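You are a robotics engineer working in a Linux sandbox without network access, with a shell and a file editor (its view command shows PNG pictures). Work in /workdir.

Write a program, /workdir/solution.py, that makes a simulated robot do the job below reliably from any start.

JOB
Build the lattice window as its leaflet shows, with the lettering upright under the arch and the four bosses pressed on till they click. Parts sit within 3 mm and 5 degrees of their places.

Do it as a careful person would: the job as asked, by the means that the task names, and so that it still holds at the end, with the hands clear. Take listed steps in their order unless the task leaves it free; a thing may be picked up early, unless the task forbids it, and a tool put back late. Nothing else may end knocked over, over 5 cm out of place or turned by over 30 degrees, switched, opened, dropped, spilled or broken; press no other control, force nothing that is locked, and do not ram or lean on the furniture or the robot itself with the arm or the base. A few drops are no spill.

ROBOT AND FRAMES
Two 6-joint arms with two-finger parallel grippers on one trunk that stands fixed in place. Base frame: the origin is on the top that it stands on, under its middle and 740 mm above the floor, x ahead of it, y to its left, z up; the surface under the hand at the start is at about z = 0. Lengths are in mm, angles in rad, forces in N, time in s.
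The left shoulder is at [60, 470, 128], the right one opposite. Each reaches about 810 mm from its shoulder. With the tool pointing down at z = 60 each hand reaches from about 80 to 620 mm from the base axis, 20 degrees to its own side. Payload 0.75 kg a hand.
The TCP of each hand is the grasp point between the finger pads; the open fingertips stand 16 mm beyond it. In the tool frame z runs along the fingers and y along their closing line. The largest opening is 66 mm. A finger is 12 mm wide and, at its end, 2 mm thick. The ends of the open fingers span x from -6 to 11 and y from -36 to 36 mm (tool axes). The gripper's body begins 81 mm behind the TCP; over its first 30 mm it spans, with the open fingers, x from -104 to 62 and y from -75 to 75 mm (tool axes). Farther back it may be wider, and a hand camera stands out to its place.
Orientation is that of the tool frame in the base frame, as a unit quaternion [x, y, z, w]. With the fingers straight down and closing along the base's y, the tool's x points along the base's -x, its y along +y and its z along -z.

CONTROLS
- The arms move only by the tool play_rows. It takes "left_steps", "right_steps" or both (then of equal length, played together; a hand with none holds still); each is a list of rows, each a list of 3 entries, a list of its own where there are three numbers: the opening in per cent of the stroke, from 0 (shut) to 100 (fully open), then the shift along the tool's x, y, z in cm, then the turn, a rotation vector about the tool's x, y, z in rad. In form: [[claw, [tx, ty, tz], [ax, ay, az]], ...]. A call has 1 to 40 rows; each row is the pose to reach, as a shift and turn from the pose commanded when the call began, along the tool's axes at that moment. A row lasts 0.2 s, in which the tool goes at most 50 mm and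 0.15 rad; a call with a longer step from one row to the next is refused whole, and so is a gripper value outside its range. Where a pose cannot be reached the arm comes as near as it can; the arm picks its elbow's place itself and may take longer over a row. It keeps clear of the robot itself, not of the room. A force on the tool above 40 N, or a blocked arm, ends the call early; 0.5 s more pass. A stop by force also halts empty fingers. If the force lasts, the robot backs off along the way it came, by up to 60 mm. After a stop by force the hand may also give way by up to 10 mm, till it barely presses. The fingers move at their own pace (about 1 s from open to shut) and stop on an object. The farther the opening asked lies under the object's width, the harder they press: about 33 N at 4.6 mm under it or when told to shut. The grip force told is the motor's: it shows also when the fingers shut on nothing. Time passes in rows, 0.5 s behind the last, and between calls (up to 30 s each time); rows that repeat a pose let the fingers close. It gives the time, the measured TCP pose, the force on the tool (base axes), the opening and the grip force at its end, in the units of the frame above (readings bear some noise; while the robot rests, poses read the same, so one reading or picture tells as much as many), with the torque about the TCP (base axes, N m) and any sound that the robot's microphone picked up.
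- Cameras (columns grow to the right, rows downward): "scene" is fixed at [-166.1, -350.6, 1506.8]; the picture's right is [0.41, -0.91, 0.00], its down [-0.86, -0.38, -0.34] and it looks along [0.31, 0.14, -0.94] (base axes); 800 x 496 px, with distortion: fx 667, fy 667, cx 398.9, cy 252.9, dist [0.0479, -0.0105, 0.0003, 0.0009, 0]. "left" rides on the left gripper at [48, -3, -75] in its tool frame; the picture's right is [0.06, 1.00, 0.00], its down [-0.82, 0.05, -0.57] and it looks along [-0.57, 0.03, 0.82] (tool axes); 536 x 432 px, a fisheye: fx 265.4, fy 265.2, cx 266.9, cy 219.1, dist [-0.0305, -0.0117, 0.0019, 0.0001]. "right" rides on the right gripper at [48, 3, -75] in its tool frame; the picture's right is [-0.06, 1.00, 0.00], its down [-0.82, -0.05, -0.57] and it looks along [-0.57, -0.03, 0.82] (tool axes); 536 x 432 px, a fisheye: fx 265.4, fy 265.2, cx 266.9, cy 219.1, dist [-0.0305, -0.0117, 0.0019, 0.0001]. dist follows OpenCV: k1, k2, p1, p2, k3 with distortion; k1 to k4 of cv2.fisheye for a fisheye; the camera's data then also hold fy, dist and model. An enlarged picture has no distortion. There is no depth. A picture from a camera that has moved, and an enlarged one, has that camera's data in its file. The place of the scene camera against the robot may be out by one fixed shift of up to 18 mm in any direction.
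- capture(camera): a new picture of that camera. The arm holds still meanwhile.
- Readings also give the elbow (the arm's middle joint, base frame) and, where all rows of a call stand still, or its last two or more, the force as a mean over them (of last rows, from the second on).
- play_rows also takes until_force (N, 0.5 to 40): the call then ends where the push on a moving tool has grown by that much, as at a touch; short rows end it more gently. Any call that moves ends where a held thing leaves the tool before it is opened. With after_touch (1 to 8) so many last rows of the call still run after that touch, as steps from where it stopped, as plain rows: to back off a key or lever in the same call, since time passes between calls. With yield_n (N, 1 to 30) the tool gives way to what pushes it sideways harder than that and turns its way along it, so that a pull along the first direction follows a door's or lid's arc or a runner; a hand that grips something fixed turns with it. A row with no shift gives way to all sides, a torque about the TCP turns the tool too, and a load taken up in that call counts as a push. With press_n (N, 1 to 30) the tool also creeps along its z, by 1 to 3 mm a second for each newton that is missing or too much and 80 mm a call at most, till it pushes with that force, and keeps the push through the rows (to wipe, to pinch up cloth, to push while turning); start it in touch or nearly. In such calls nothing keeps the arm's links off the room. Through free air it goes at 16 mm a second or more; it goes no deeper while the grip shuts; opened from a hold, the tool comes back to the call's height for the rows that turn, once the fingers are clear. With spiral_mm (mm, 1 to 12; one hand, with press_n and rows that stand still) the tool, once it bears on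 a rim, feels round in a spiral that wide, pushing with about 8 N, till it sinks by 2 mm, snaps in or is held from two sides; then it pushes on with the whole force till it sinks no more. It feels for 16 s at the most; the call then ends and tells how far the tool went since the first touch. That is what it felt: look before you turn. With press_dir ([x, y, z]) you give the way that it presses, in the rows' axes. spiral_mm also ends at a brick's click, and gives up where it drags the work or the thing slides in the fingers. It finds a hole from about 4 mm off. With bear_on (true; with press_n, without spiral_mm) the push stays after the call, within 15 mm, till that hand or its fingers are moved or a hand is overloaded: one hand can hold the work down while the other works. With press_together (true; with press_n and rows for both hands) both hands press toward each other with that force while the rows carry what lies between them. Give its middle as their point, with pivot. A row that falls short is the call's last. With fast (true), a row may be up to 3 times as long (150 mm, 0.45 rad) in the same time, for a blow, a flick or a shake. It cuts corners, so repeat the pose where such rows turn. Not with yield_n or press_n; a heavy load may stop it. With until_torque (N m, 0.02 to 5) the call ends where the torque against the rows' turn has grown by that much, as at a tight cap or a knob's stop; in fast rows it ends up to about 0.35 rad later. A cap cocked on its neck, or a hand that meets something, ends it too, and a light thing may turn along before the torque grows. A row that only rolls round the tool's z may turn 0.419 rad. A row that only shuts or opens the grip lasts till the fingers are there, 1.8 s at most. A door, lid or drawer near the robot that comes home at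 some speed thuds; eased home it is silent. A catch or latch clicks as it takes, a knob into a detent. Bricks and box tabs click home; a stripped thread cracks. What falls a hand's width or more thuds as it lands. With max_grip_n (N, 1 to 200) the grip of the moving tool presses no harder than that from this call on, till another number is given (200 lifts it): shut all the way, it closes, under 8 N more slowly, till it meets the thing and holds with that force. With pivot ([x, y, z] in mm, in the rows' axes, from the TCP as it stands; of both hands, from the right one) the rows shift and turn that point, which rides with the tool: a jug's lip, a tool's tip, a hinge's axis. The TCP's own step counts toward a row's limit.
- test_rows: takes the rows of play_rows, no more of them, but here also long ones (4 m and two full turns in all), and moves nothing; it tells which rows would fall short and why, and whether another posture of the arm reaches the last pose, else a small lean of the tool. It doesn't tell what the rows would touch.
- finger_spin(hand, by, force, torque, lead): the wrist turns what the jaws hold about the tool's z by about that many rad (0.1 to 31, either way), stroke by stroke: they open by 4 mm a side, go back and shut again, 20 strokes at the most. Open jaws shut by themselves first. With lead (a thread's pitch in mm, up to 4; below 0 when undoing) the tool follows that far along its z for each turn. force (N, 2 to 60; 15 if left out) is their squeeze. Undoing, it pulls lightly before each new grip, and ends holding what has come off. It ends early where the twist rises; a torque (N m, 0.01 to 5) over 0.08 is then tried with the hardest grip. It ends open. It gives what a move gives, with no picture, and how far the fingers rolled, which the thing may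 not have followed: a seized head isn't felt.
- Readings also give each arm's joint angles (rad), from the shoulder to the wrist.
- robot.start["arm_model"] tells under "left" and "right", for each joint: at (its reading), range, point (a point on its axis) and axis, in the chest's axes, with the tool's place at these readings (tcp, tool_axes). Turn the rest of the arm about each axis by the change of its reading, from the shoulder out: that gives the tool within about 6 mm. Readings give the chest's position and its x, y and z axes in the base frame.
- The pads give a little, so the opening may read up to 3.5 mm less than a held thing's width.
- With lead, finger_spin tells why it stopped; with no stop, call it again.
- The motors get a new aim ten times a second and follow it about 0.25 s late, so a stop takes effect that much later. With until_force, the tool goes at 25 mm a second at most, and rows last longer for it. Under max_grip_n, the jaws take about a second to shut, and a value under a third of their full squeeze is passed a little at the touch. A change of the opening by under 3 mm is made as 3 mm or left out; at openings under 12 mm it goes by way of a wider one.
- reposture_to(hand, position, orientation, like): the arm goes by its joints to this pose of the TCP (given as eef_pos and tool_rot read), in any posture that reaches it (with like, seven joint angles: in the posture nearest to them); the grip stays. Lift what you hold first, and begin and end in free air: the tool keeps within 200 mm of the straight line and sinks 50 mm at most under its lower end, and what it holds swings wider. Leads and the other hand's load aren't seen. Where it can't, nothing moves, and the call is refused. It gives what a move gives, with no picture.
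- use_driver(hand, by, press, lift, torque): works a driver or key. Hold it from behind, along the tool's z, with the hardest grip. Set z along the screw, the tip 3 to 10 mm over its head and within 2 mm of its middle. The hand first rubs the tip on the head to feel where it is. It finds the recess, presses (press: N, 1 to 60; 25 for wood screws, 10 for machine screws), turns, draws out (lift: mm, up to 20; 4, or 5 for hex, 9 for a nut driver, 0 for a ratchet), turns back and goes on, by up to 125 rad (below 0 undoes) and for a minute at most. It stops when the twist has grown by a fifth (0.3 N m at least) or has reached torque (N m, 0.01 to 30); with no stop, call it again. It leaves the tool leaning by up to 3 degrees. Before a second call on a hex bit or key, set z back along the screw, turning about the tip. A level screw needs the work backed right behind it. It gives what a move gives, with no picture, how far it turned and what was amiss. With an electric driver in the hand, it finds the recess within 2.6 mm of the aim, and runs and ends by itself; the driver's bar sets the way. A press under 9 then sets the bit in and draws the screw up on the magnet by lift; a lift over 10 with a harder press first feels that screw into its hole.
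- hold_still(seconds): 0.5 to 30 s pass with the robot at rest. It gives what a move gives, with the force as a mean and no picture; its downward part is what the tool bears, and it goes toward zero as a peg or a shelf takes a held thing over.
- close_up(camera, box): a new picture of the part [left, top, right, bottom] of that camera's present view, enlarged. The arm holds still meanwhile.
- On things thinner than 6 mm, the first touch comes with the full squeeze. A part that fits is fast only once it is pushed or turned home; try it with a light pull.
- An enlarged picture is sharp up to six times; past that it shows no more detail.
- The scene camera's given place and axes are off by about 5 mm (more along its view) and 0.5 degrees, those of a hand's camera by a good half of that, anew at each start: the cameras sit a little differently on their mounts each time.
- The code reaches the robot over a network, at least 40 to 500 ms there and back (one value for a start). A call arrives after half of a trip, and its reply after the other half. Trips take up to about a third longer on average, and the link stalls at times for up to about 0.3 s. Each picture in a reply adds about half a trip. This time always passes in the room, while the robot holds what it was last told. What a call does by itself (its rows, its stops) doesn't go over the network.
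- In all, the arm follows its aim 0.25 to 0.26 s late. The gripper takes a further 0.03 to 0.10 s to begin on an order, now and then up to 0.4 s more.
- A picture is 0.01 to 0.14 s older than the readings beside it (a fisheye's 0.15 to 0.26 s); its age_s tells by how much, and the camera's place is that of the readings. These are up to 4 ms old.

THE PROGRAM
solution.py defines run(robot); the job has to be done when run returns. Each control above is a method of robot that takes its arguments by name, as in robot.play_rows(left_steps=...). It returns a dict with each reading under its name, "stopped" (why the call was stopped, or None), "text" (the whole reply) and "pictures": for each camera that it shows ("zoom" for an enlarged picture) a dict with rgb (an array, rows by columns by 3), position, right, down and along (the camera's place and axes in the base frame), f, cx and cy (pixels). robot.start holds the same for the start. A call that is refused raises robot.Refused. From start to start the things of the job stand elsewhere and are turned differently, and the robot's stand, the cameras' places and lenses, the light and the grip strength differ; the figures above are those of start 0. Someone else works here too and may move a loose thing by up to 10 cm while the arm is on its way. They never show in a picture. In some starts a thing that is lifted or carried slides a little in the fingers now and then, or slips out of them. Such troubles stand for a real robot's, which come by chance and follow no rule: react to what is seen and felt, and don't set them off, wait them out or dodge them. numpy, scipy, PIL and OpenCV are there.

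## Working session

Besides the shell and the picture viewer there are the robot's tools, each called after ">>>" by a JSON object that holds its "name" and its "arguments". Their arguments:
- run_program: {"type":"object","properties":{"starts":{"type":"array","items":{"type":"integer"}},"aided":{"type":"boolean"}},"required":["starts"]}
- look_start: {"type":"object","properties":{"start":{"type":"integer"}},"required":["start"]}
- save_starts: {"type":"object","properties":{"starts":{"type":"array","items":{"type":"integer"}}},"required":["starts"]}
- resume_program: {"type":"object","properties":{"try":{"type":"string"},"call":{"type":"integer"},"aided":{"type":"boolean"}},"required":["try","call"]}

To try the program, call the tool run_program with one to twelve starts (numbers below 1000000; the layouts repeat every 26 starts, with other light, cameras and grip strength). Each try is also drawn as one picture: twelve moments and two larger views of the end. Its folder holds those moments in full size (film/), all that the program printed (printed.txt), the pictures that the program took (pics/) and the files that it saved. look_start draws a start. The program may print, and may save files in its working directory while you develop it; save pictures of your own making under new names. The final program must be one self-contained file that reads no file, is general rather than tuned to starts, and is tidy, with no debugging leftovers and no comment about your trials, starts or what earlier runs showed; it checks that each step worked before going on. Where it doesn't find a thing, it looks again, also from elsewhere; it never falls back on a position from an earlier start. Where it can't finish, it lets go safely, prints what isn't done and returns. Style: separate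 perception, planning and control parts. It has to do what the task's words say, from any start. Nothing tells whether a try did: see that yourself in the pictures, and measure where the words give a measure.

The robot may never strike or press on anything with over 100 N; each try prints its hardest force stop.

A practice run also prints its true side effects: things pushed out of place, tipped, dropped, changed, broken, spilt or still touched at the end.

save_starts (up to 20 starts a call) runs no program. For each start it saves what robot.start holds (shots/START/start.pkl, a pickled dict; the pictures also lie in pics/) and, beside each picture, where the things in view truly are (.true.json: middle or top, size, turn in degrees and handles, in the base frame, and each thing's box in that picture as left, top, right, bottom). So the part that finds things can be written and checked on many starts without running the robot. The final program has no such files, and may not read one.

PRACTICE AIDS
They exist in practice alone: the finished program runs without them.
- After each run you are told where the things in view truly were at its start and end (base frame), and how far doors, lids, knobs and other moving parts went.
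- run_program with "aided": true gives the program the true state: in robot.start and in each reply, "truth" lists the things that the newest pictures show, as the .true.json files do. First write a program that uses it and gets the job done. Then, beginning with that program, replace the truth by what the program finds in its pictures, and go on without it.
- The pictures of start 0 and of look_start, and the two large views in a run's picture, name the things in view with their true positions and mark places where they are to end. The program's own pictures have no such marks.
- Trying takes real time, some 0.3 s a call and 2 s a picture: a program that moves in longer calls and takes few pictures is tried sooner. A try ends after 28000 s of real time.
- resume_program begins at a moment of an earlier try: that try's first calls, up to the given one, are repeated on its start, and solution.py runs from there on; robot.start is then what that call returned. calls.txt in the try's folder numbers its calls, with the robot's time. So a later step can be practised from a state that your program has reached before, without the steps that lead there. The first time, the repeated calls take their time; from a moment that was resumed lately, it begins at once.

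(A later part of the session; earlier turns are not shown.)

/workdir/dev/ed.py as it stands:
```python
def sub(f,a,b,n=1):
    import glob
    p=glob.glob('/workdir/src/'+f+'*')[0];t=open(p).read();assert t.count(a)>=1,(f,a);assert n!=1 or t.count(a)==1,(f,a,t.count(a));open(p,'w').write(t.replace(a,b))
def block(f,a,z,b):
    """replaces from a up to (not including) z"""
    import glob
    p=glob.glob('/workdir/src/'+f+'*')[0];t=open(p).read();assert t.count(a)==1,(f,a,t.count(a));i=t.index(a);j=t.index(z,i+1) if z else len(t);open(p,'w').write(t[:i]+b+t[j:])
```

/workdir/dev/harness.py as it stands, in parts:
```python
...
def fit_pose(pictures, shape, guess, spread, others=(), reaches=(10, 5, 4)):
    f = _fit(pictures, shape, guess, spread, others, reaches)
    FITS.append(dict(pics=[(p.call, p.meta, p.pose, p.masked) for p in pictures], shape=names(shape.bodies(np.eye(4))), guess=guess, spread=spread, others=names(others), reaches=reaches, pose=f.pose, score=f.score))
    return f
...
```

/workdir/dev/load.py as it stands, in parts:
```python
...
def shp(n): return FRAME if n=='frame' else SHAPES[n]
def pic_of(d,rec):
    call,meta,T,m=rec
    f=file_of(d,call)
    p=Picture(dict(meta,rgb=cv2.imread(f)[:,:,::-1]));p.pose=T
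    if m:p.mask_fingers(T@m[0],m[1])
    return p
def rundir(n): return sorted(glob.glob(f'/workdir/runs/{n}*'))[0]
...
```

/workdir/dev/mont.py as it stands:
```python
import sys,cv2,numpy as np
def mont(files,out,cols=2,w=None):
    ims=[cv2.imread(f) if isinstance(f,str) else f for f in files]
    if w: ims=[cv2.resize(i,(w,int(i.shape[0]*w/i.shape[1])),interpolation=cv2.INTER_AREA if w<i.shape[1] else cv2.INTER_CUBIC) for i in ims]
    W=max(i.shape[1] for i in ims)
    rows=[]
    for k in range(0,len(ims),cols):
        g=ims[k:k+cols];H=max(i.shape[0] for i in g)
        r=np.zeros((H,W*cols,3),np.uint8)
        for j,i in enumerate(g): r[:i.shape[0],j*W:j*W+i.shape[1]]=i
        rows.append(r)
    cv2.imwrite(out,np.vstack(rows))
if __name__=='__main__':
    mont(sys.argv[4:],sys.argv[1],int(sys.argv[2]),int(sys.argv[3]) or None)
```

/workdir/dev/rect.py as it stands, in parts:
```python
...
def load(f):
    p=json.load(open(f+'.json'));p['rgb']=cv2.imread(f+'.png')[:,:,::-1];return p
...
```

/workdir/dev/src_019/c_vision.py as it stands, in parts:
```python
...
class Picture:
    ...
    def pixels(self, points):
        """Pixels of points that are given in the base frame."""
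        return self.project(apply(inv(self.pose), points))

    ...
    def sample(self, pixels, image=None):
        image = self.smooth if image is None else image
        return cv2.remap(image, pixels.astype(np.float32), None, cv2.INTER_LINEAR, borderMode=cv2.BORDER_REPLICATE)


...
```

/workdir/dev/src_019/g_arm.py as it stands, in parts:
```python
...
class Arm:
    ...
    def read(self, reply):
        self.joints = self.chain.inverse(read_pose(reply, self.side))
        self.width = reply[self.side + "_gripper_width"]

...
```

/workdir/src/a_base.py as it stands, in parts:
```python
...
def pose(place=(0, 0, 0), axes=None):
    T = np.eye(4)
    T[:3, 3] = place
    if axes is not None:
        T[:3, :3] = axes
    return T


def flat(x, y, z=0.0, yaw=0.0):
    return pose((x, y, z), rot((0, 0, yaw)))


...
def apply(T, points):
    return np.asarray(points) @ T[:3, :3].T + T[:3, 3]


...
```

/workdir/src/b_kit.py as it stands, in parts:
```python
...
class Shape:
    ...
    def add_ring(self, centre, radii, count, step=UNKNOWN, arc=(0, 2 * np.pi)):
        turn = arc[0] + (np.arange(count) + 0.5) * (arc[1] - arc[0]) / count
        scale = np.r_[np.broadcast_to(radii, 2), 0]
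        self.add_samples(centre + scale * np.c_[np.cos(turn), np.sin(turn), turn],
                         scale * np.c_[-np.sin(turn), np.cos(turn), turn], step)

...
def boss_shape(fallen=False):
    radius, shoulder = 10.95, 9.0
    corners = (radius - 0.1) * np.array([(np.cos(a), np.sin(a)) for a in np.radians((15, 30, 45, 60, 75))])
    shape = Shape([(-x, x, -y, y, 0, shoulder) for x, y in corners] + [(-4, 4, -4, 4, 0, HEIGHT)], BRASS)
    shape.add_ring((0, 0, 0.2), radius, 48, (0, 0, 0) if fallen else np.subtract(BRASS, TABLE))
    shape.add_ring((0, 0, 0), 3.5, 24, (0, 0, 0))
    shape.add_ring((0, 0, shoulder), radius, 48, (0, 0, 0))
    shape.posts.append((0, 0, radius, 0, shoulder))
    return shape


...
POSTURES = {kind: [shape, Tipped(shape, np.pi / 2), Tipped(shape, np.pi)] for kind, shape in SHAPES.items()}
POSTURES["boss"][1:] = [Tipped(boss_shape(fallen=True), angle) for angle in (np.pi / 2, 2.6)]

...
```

View /workdir/dev/a.jpg

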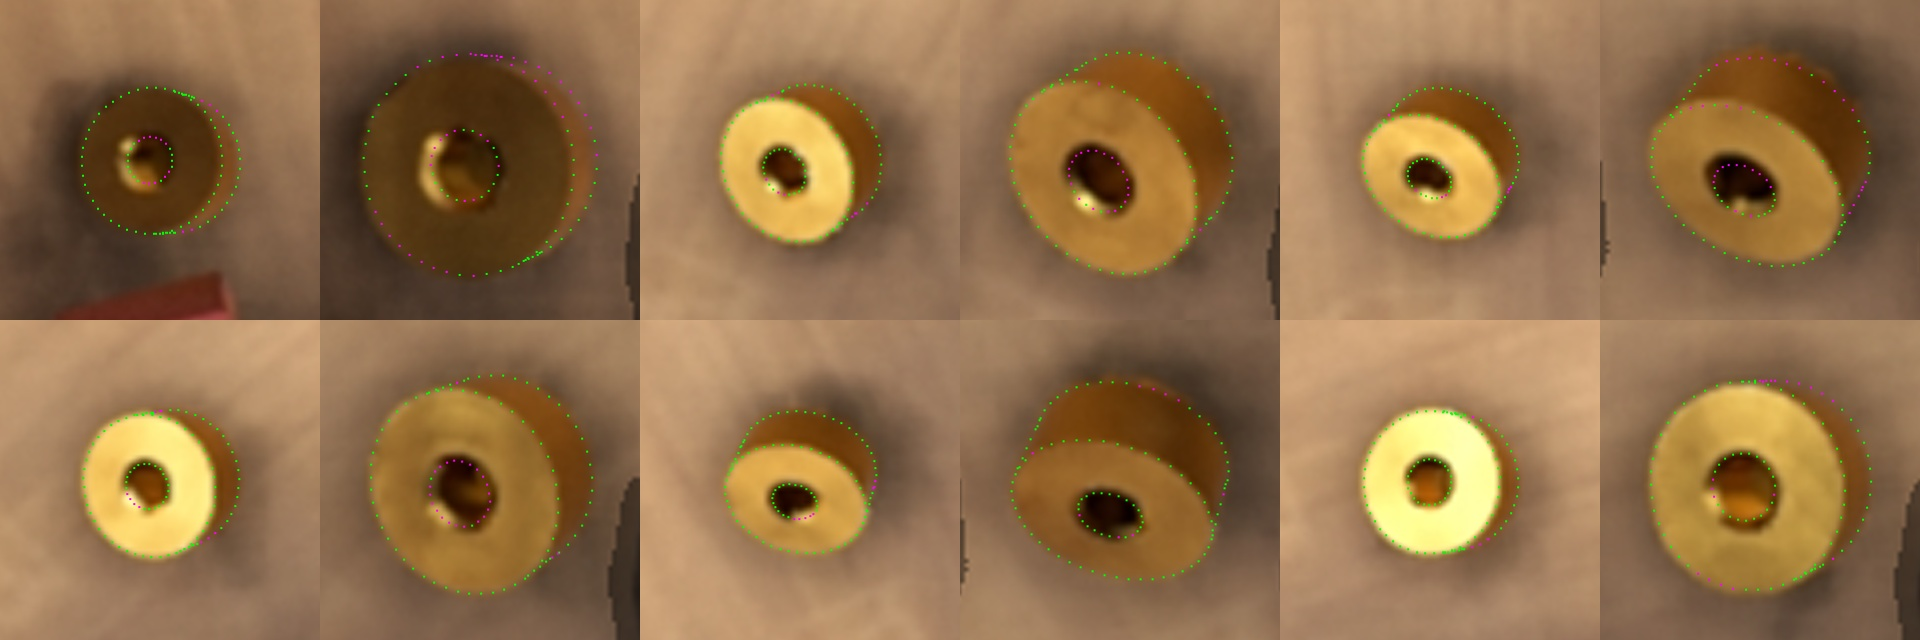

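```bash
cd /workdir && cat > dev/p1.py <<'E'
exec(open('/workdir/dev/ed.py').read())
sub('b_kit','shape.add_ring((0, 0, 0), 3.5, 24','shape.add_ring((0, 0, 0), 3.95, 24')
sub('b_kit','(np.pi / 2, 2.6)','(np.pi / 2, 2.68)')
E
python3 dev/p1.py && cat > dev/v2.py <<'E'
from load import *
def rough(p,T):
    a=np.arange(24)*np.pi/12
    pts=np.array([np.c_[r*np.cos(a),r*np.sin(a),0*a] for r in (6,7.5,9)])
    g=np.log(p.sample(p.pixels(apply(T,pts)),p.rgb)[...,1]+10)
    return g.std()
for run in sys.argv[1:]:
    d=rundir(run);_,F=pickle.load(open(d+'/log.pkl','rb'));seen=set()
    for f in F[::-1]:
        if not f['shape'] or f['shape'][0][0]!='boss' or np.ndim(f['spread'])!=1 or f['spread'][0] not in (6,3.5) or f['score']<.4: continue
        r=f['pics'][0];key=(r[0],tuple((f['pose'][:2,3]/40).round()))
        if key in seen: continue
        seen.add(key);p=pic_of(d,r);out=[]
        oth=[(shp(n),T) for n,T in f['others']]
        for q,S in enumerate(POSTURES['boss']):
            fits=[fit_pose([p],S,flat(*f['pose'][:2,3],0,h),[3,3,1.2,.004,.004,.3],oth,(10,7,4)) for h in (np.arange(8)*np.pi/4 if q else [0])]
            b=max(fits,key=score_of);out.append(b.score)
        print(run[-2:],r[0],f['spread'][0],f['pose'][:2,3].round(),np.array(out),'rough %.2f'%rough(p,b.pose@S.place),'<<<' if np.argmax(out) else '')
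E
cd dev && python3 v2.py 019_start36 019_start27 | cut -c1-100
```

```text
36 1067 3.5 [389. 132.] [0.41 0.62 0.83] rough 0.00 <<<
36 1063 3.5 [385. 129.] [0.75 0.52 0.74] rough 0.05 
36 1054 6 [384. 132.] [0.57 0.45 0.8 ] rough 0.13 <<<
36 1047 3.5 [383. 136.] [0.7  0.46 0.79] rough 0.07 <<<
36 1049 3.5 [386. 127.] [0.4  0.56 0.8 ] rough 0.10 <<<
36 1037 6 [389. 142.] [0.3  0.5  0.36] rough 0.55 <<<
36 1032 3.5 [386. 126.] [0.45 0.61 0.53] rough 0.93 <<<
36 1034 3.5 [389. 134.] [0.6  0.76 0.84] rough 0.00 <<<
36 963 6 [178.   2.] [0.56 0.45 0.89] rough 0.03 <<<
36 959 3.5 [178.   4.] [0.74 0.53 0.86] rough 0.07 <<<
36 953 3.5 [178.   2.] [0.65 0.55 0.88] rough 0.03 <<<
36 956 3.5 [178.   3.] [0.61 0.53 0.89] rough 0.05 <<<
36 941 6 [179.   3.] [0.5  0.42 0.8 ] rough 0.08 <<<
36 937 3.5 [178.   4.] [0.74 0.55 0.83] rough 0.07 <<<
36 931 3.5 [177.   3.] [0.64 0.54 0.88] rough 0.02 <<<
36 934 3.5 [179.   4.] [0.59 0.52 0.87] rough 0.05 <<<
36 919 6 [178.   4.] [0.5  0.37 0.83] rough 0.07 <<<
36 915 3.5 [178.   4.] [0.75 0.56 0.81] rough 0.08 <<<
36 912 3.5 [179.   3.] [0.58 0.55 0.87] rough 0.06 <<<
36 909 3.5 [178.   2.] [0.65 0.47 0.88] rough 0.04 <<<
36 897 6 [179.   3.] [0.43 0.47 0.83] rough 0.08 <<<
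36 893 3.5 [178.   4.] [0.75 0.52 0.81] rough 0.07 <<<
36 887 3.5 [178.   3.] [0.64 0.54 0.88] rough 0.03 <<<
36 873 6 [178.   3.] [0.39 0.42 0.83] rough 0.06 <<<
36 842 6 [ 403. -157.] [0.64 0.41 0.69] rough 0.05 <<<
36 839 3.5 [ 406. -148.] [0.41 0.65 0.58] rough 0.08 <<<
36 837 3.5 [ 401. -158.] [0.7  0.49 0.72] rough 0.08 <<<
36 823 6 [ 450. -263.] [0.82 0.48 0.61] rough 0.27 
36 773 6 [ 470. -148.] [0.81 0.48 0.61] rough 0.30 
36 730 6 [ 362. -495.] [0.67 0.44 0.58] rough 0.32 
36 690 6 [ 328. -551.] [0.75 0.51 0.6 ] rough 0.35 
36 33 3.5 [ 327. -551.] [0.81 0.56 0.73] rough 0.37 
36 35 3.5 [ 326. -551.] [0.8  0.71 0.74] rough 0.35 
36 29 3.5 [ 449. -263.] [0.75 0.6  0.69] rough 0.32 
36 31 3.5 [ 449. -262.] [0.75 0.63 0.72] rough 0.42 
36 35 3.5 [ 360. -494.] [0.83 0.7  0.74] rough 0.33 
36 33 3.5 [ 360. -495.] [0.85 0.61 0.71] rough 0.36 
36 5 3.5 [ 469. -148.] [0.79 0.68 0.7 ] rough 0.31 
36 29 3.5 [ 470. -149.] [0.71 0.61 0.73] rough 0.26 <<<
27 670 6 [463.   2.] [0.66 0.44 0.52] rough 0.29 
27 599 6 [ 456. -126.] [0.79 0.52 0.6 ] rough 0.32 
27 563 6 [ 448. -481.] [0.76 0.5  0.6 ] rough 0.30 
27 527 6 [ 308. -351.] [0.61 0.42 0.41] rough 0.50 
27 524 3.5 [ 303. -351.] [0.79 0.6  0.65] rough 0.36 
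27 522 3.5 [ 303. -352.] [0.75 0.59 0.68] rough 0.33 
27 511 6 [ 310. -255.] [0.65 0.47 0.53] rough 0.36 
27 31 3.5 [ 450. -480.] [0.7  0.58 0.66] rough 0.30 
27 33 3.5 [ 450. -480.] [0.82 0.71 0.79] rough 0.33 
27 35 3.5 [ 307. -257.] [0.81 0.66 0.75] rough 0.42 
27 37 3.5 [ 307. -258.] [0.87 0.68 0.81] rough 0.32 
27 11 3.5 [ 456. -125.] [0.76 0.66 0.66] rough 0.39 
27 5 3.5 [ 457. -126.] [0.83 0.66 0.68] rough 0.37 
27 29 3.5 [ 457. -126.] [0.81 0.67 0.74] rough 0.36 
27 46 3.5 [463.   2.] [0.82 0.62 0.71] rough 0.29 
27 23 3.5 [463.   3.] [0.8  0.62 0.63] rough 0.31 
```

```bash
cd /workdir && cat > dev/v3.py <<'E'
from load import *
import collections
R=collections.defaultdict(list)
for run in sys.argv[1:]:
    d=rundir(run);_,F=pickle.load(open(d+'/log.pkl','rb'))
    G=collections.defaultdict(list)
    for f in F:
        if f['reaches']==(15,8,4,4): G[f['pics'][0][0]].append(f)
    for c,fs in G.items():
        if len(fs)<3: continue
        p=pic_of(d,fs[0]['pics'][0]);k=fs[0]['shape'][0][0]
        sc=[fit_pose([p],shp(k),f['guess'],[1,1,.7,.005,.004,.01],[(shp(n),T) for n,T in f['others']],(10,5,4)) for f in fs]
        R[k].append('%.2f/%+.2f'%(sc[1].score,sc[1].score-max(sc[0].score,sc[2].score)))
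for k,v in R.items(): print(k,' '.join(v))
E
cd dev && python3 v3.py 019_start28 019_start36 019_start27 019_start30; grep -n "SEATED\|MOVE" ../runs/019_start28/notes.txt | cut -c1-150 | head -24
```

```text
long bar 0.82/+0.01 0.85/+0.05 0.84/+0.03 0.83/+0.05 0.86/+0.04 0.84/+0.05 0.87/+0.09 0.86/+0.05 0.87/+0.11 0.88/+0.05 0.83/+0.05 0.81/+0.04 0.80/+0.01 0.84/+0.08 0.87/+0.07 0.88/+0.07 0.89/+0.13 0.89/+0.07 0.89/+0.07 0.90/+0.12
flowered bar 0.82/+0.11 0.83/+0.20 0.77/+0.12 0.81/+0.14 0.84/+0.24 0.83/+0.21 0.86/+0.23 0.77/+0.15 0.87/+0.13 0.86/+0.14 0.86/+0.24 0.88/+0.22 0.85/+0.22 0.86/+0.15 0.83/+0.21 0.83/+0.18
jamb 0.83/+0.33 0.84/+0.33 0.84/+0.39 0.88/+0.35 0.87/+0.37 0.88/+0.37 0.86/+0.36 0.90/+0.39
sill 0.85/+0.07 0.87/+0.08 0.89/+0.08 0.90/+0.09
lintel 0.84/+0.05 0.83/+0.07 0.85/+0.06 0.87/+0.06
40:73 MOVE long bar left 0.15 seat 1 from [ 39.2 124.2] to [263.5 37.3] grip 0.00 0.00
61:107  SEATED 0.85 311.60 [ 1.8 0.6 3.7 -0.1 -47.9 -3.2]
62:107 UNSEATED
64:108 MOVE long bar left 0.13 seat None from [263. 39.1] to [450. 362.] grip 0.00 0.00
75:127 MOVE long bar left 0.21 seat 0 from [259.9 369.3] to [225.5 37.6] grip 0.00 0.00
83:143 MOVE long bar left 0.15 seat 0 from [281.9 312.3] to [225.5 37.6] grip 0.00 0.00
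115:182  SEATED 0.85 203.45 [ 0.3 0. 0.9 5.8 -12.3 2.6]
117:183 MOVE long bar left 0.21 seat 1 from [449.3 360.7] to [263.5 37.3] grip 0.00 0.00
149:224  SEATED 0.85 305.70 [ 1.2 0.1 4.4 -1.3 -49.8 2.9]
150:224 UNSEATED
152:225 MOVE long bar left 0.06 seat None from [263.1 38.4] to [250. 282.] grip 0.00 0.00
162:242 MOVE long bar left 0.15 seat 1 from [249.2 281.2] to [263.5 37.3] grip 0.00 0.00
201:289  SEATED 0.84 216.20 [ 2.2 0.6 3.9 2.6 -38.2 0.6]
202:289 UNSEATED
204:290 MOVE long bar left 0.07 seat None from [262.5 39.3] to [250. 282.] grip 0.00 0.00
215:308 MOVE long bar left 0.15 seat 1 from [250.4 281.2] to [263.5 37.3] grip 0.00 0.00
241:341  SEATED 0.87 304.40 [ 1.3 0.3 3.6 -0.6 -42.5 -1.3]
242:341 UNSEATED
244:342 MOVE long bar left 0.07 seat None from [262.7 38.5] to [250. 282.] grip 0.00 0.00
254:359 MOVE long bar left 0.15 seat 1 from [249.8 281.5] to [263.5 37.3] grip 0.00 0.00
290:403  SEATED 0.86 309.80 [ 2. 0.6 3.6 0.3 -35.7 -0.6]
291:403 UNSEATED
293:404 MOVE long bar left 0.07 seat None from [262.6 39.1] to [250. 282.] grip 0.00 0.00
303:421 MOVE long bar left 0.15 seat 1 from [249.4 282.1] to [263.5 37.3] grip 0.00 0.00
```

```bash
cd /workdir && grep -v "appr\|press \| frame\| held\|hover\|peck\| part \|at grip\|width" runs/019_start33/notes.txt | cut -c1-170 | head -70; cat dev/t6.py
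```

```text
3 find_frame -0.10 0.74 [307.6 -7.2 -9.2]
72   blob lintel 0 0.74 [418.2 375.7 0. ] 296.00
72   blob jamb 0 0.75 [ 290.7 -302.1 0. ] 189.28
72   blob jamb 0 0.74 [ 284. -412.6 0. ] 188.85
72   blob sill 0 0.83 [367.6 335.6 0. ] 100.00
72   blob boss 0 0.83 [ 502.2 -242.7 0. ] 28.54
72   blob boss 0 0.82 [439.2 -36.7 0. ] 25.65
72   blob boss 0 0.82 [ 495.4 -291.9 0. ] 24.27
72   blob boss 0 0.79 [ 111. -221.2 0. ] 19.65
72   blob long bar 0 0.73 [279.3 281.3 0. ] 208.89
72   blob flowered bar 0 0.71 [ 368.4 -173.4 0. ] 164.00
72   blob flowered bar 0 0.77 [ 317.1 -247.7 0. ] 168.76
72   blob flowered bar 0 0.72 [ 555.3 -441.7 0. ] 165.74
72   blob flowered bar 2 0.69 [228.5 374.4 0. ] 191.26
72   blob long bar 0 0.62 [121.4 181.8 0. ] 163.21
72   blob flowered bar 0 0.69 [ 264.9 -517.2 0. ] 78.87
108   blob long bar 2 0.63 [ 247.9 -507.4 0. ] 78.89
109 CHECKPOINT t 248.30 cpu 49.00
109 MOVE flowered bar left 1.08 seat None from [228.5 374.4] to [212.2 282. ] grip -19.00 0.00
122 SLIP [209.7 334. 68.2]
122 MISHAP the flowered bar slipped out of the fingers
129   blob flowered bar 1 0.60 [240.3 359.4 11.2] 107.48
130 CHECKPOINT t 289.90 cpu 54.49
130 MOVE flowered bar left 0.24 seat None from [240.3 359.4] to [212.9 281.1] grip 19.00 0.00
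144   touch [0. 0.7 0.6] 19.61 [1.6, -1.4, 5.8] [0.07, 0.32, -0.09]
145   touch [0.2 0.9 1.1] 18.51 [2.2, -1.3, 7.5] [0.01, 0.38, -0.17]
146   touch [0.1 1. 2.5] 18.30 [-1.6, 1.7, 10.7] [-0.1, -0.02, -0.08]
147   touch [0. 1.1 4. ] 18.20 [-2.5, 2.1, 15.0] [-0.11, -0.06, -0.06]
159   blob flowered bar 2 0.69 [288.3 258.2 0. ] 192.47
159   blob flowered bar 1 0.68 [225.9 318.9 0. ] 203.03
160 CHECKPOINT t 343.50 cpu 61.71
160 MOVE long bar right 1.83 seat None from [ 247.9 -507.4] to [ 410. -364.2] grip 0.00 0.00
176   touch [-2. 2.1 0.2] 20.24 [-1.6, 0.8, 4.9] [0.13, 0.15, 0.2]
177   touch [-1.5 2. 0.6] 19.14 [-5.7, 0.5, 5.7] [0.07, -0.05, 0.11]
178   touch [-1.2 2. 1.5] 18.55 [-1.9, 0.3, 5.3] [0.15, 0.0, 0.2]
179   touch [-1. 2. 1.9] 17.46 [-4.6, -1.5, 6.6] [0.12, 0.02, 0.21]
180   touch [-0.8 2. 3.4] 17.45 [-4.3, -1.4, 8.8] [0.09, 0.04, 0.15]
192   blob long bar 1 0.61 [ 446. -374.1 6.4] 160.00
193 CHECKPOINT t 401.70 cpu 67.51
193 MOVE long bar right 0.60 seat None from [ 446. -374.1] to [ 420. -339.] grip 0.00 0.00
196 CHECKPOINT t 409.10 cpu 69.65
196 MOVE flowered bar left 56.70 seat None from [288.3 258.2] to [182.1 201.3] grip -19.00 0.00
214 MISHAP something lies under the flowered bar
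221    TEXT stopped in row 2 (left hand): the force on the tool passed its limit at 45 N (the readings are from after the stop); the commanded pose is now the measured on
226    TEXT stopped in row 8 (left hand): the force on the tool passed its limit at 54 N (the readings are from after the stop); the commanded pose is now the measured on
231    TEXT stopped in row 7 (left hand): the force on the tool passed its limit at 53 N (the readings are from after the stop); the commanded pose is now the measured on
236    TEXT stopped in row 8 (left hand): the force on the tool passed its limit at 49 N (the readings are from after the stop); the commanded pose is now the measured on
245   blob flowered bar 1 0.65 [225.9 317.9 0. ] 123.47
246 CHECKPOINT t 516.90 cpu 86.30
246 MOVE long bar right 0.59 seat None from [ 446.6 -373.4] to [ 420. -339.] grip 0.00 0.00
264   touch [-0.1 0.6 1.9] 18.22 [2.4, 2.4, 5.2] [-0.23, 0.11, -0.12]
265   touch [-0.2 0.6 3.2] 18.02 [1.3, 0.9, 8.1] [-0.17, 0.21, -0.15]
278   blob long bar 1 0.60 [ 420.9 -345.3 0. ] 164.00
279 CHECKPOINT t 582.70 cpu 91.77
279 MOVE flowered bar left 0.26 seat None from [225.9 317.9] to [212.9 281.1] grip 19.00 0.00
294   touch [-0.5 0.5 0. ] 24.37 [1.7, -1.8, 5.4] [0.04, 0.34, 0.02]
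295   touch [-0.5 0.1 -0.2] 22.56 [2.9, -2.7, 5.3] [0.03, 0.35, -0.14]
296   touch [-0.6 0.1 1.3] 22.46 [8.3, -6.1, 9.3] [0.21, 0.35, -0.27]
297   touch [-0.6 0.2 2.9] 22.46 [0.9, -0.5, 13.9] [0.13, 0.32, -0.19]
298   touch [-0.7 0.2 4.5] 22.46 [0.8, 0.0, 15.0] [0.21, 0.44, -0.21]
310   blob flowered bar 1 0.64 [213.4 282.6 0. ] 201.72
310   blob flowered bar 1 0.79 [174.4 283.9 0. ] 199.37
311 CHECKPOINT t 640.50 cpu 97.86
311 MOVE long bar right 0.79 seat None from [ 420.9 -345.3] to [ 420. -345.] grip 0.00 0.00
328   touch [-1.4 1.7 -0.1] 18.51 [-0.2, -1.8, 5.1] [0.06, 0.23, 0.28]
329   touch [-1. 2. 1.3] 18.31 [-4.3, -2.0, 7.7] [0.06, 0.19, 0.2]
330   touch [-0.8 2.1 2.8] 18.31 [-6.6, -1.2, 9.1] [-0.07, 0.08, 0.07]
331   touch [-0.4 2.5 4.3] 18.22 [-4.3, -2.4, 13.1] [0.02, 0.27, 0.21]
343   blob long bar 1 0.56 [ 381.2 -335.3 0. ] 162.00
344 CHECKPOINT t 703.10 cpu 102.04
from load import *
for s in map(int,sys.argv[1:]):
    b=Builder(Fake(s));aid(b);t=time.time();out=[];B=b.bench
    if B.frame is None:B.frame=flat(320,-100,0,-np.pi/2)
    B.outline=Outline(B.frame[:3,3]+[(32+x,y,0) for x,y in rectangle(415,660)])
    for kind,seats in B.empty.items():
        while seats:
            m=b.planner.next_move(kind) if B.stock(kind) else None
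            if m is None: out.append(kind+' NONE');break
            out.append(f"{m.part.kind[:2]}{m.side[0].upper()}{'>' if m.seat is None else ''}{m.cost:.0f}"+(f"(o{abs(apply(m.grip.tool,TIP)[0]):.0f},l{np.arccos(-m.grip.tool[2,2]):.2f})" if m.grip.cost>1.5 else ''))
            if m.seat is None:m.part.pose=m.goal
            else:B.loose.remove(m.part);seats.remove(m.seat);B.assembly.members.append((m.part.shape,inv(B.frame)@m.goal))
            if len(out)>30:break
    print(s,len(out),f'{time.time()-t:.0f}s',' '.join(out),flush=True)
```

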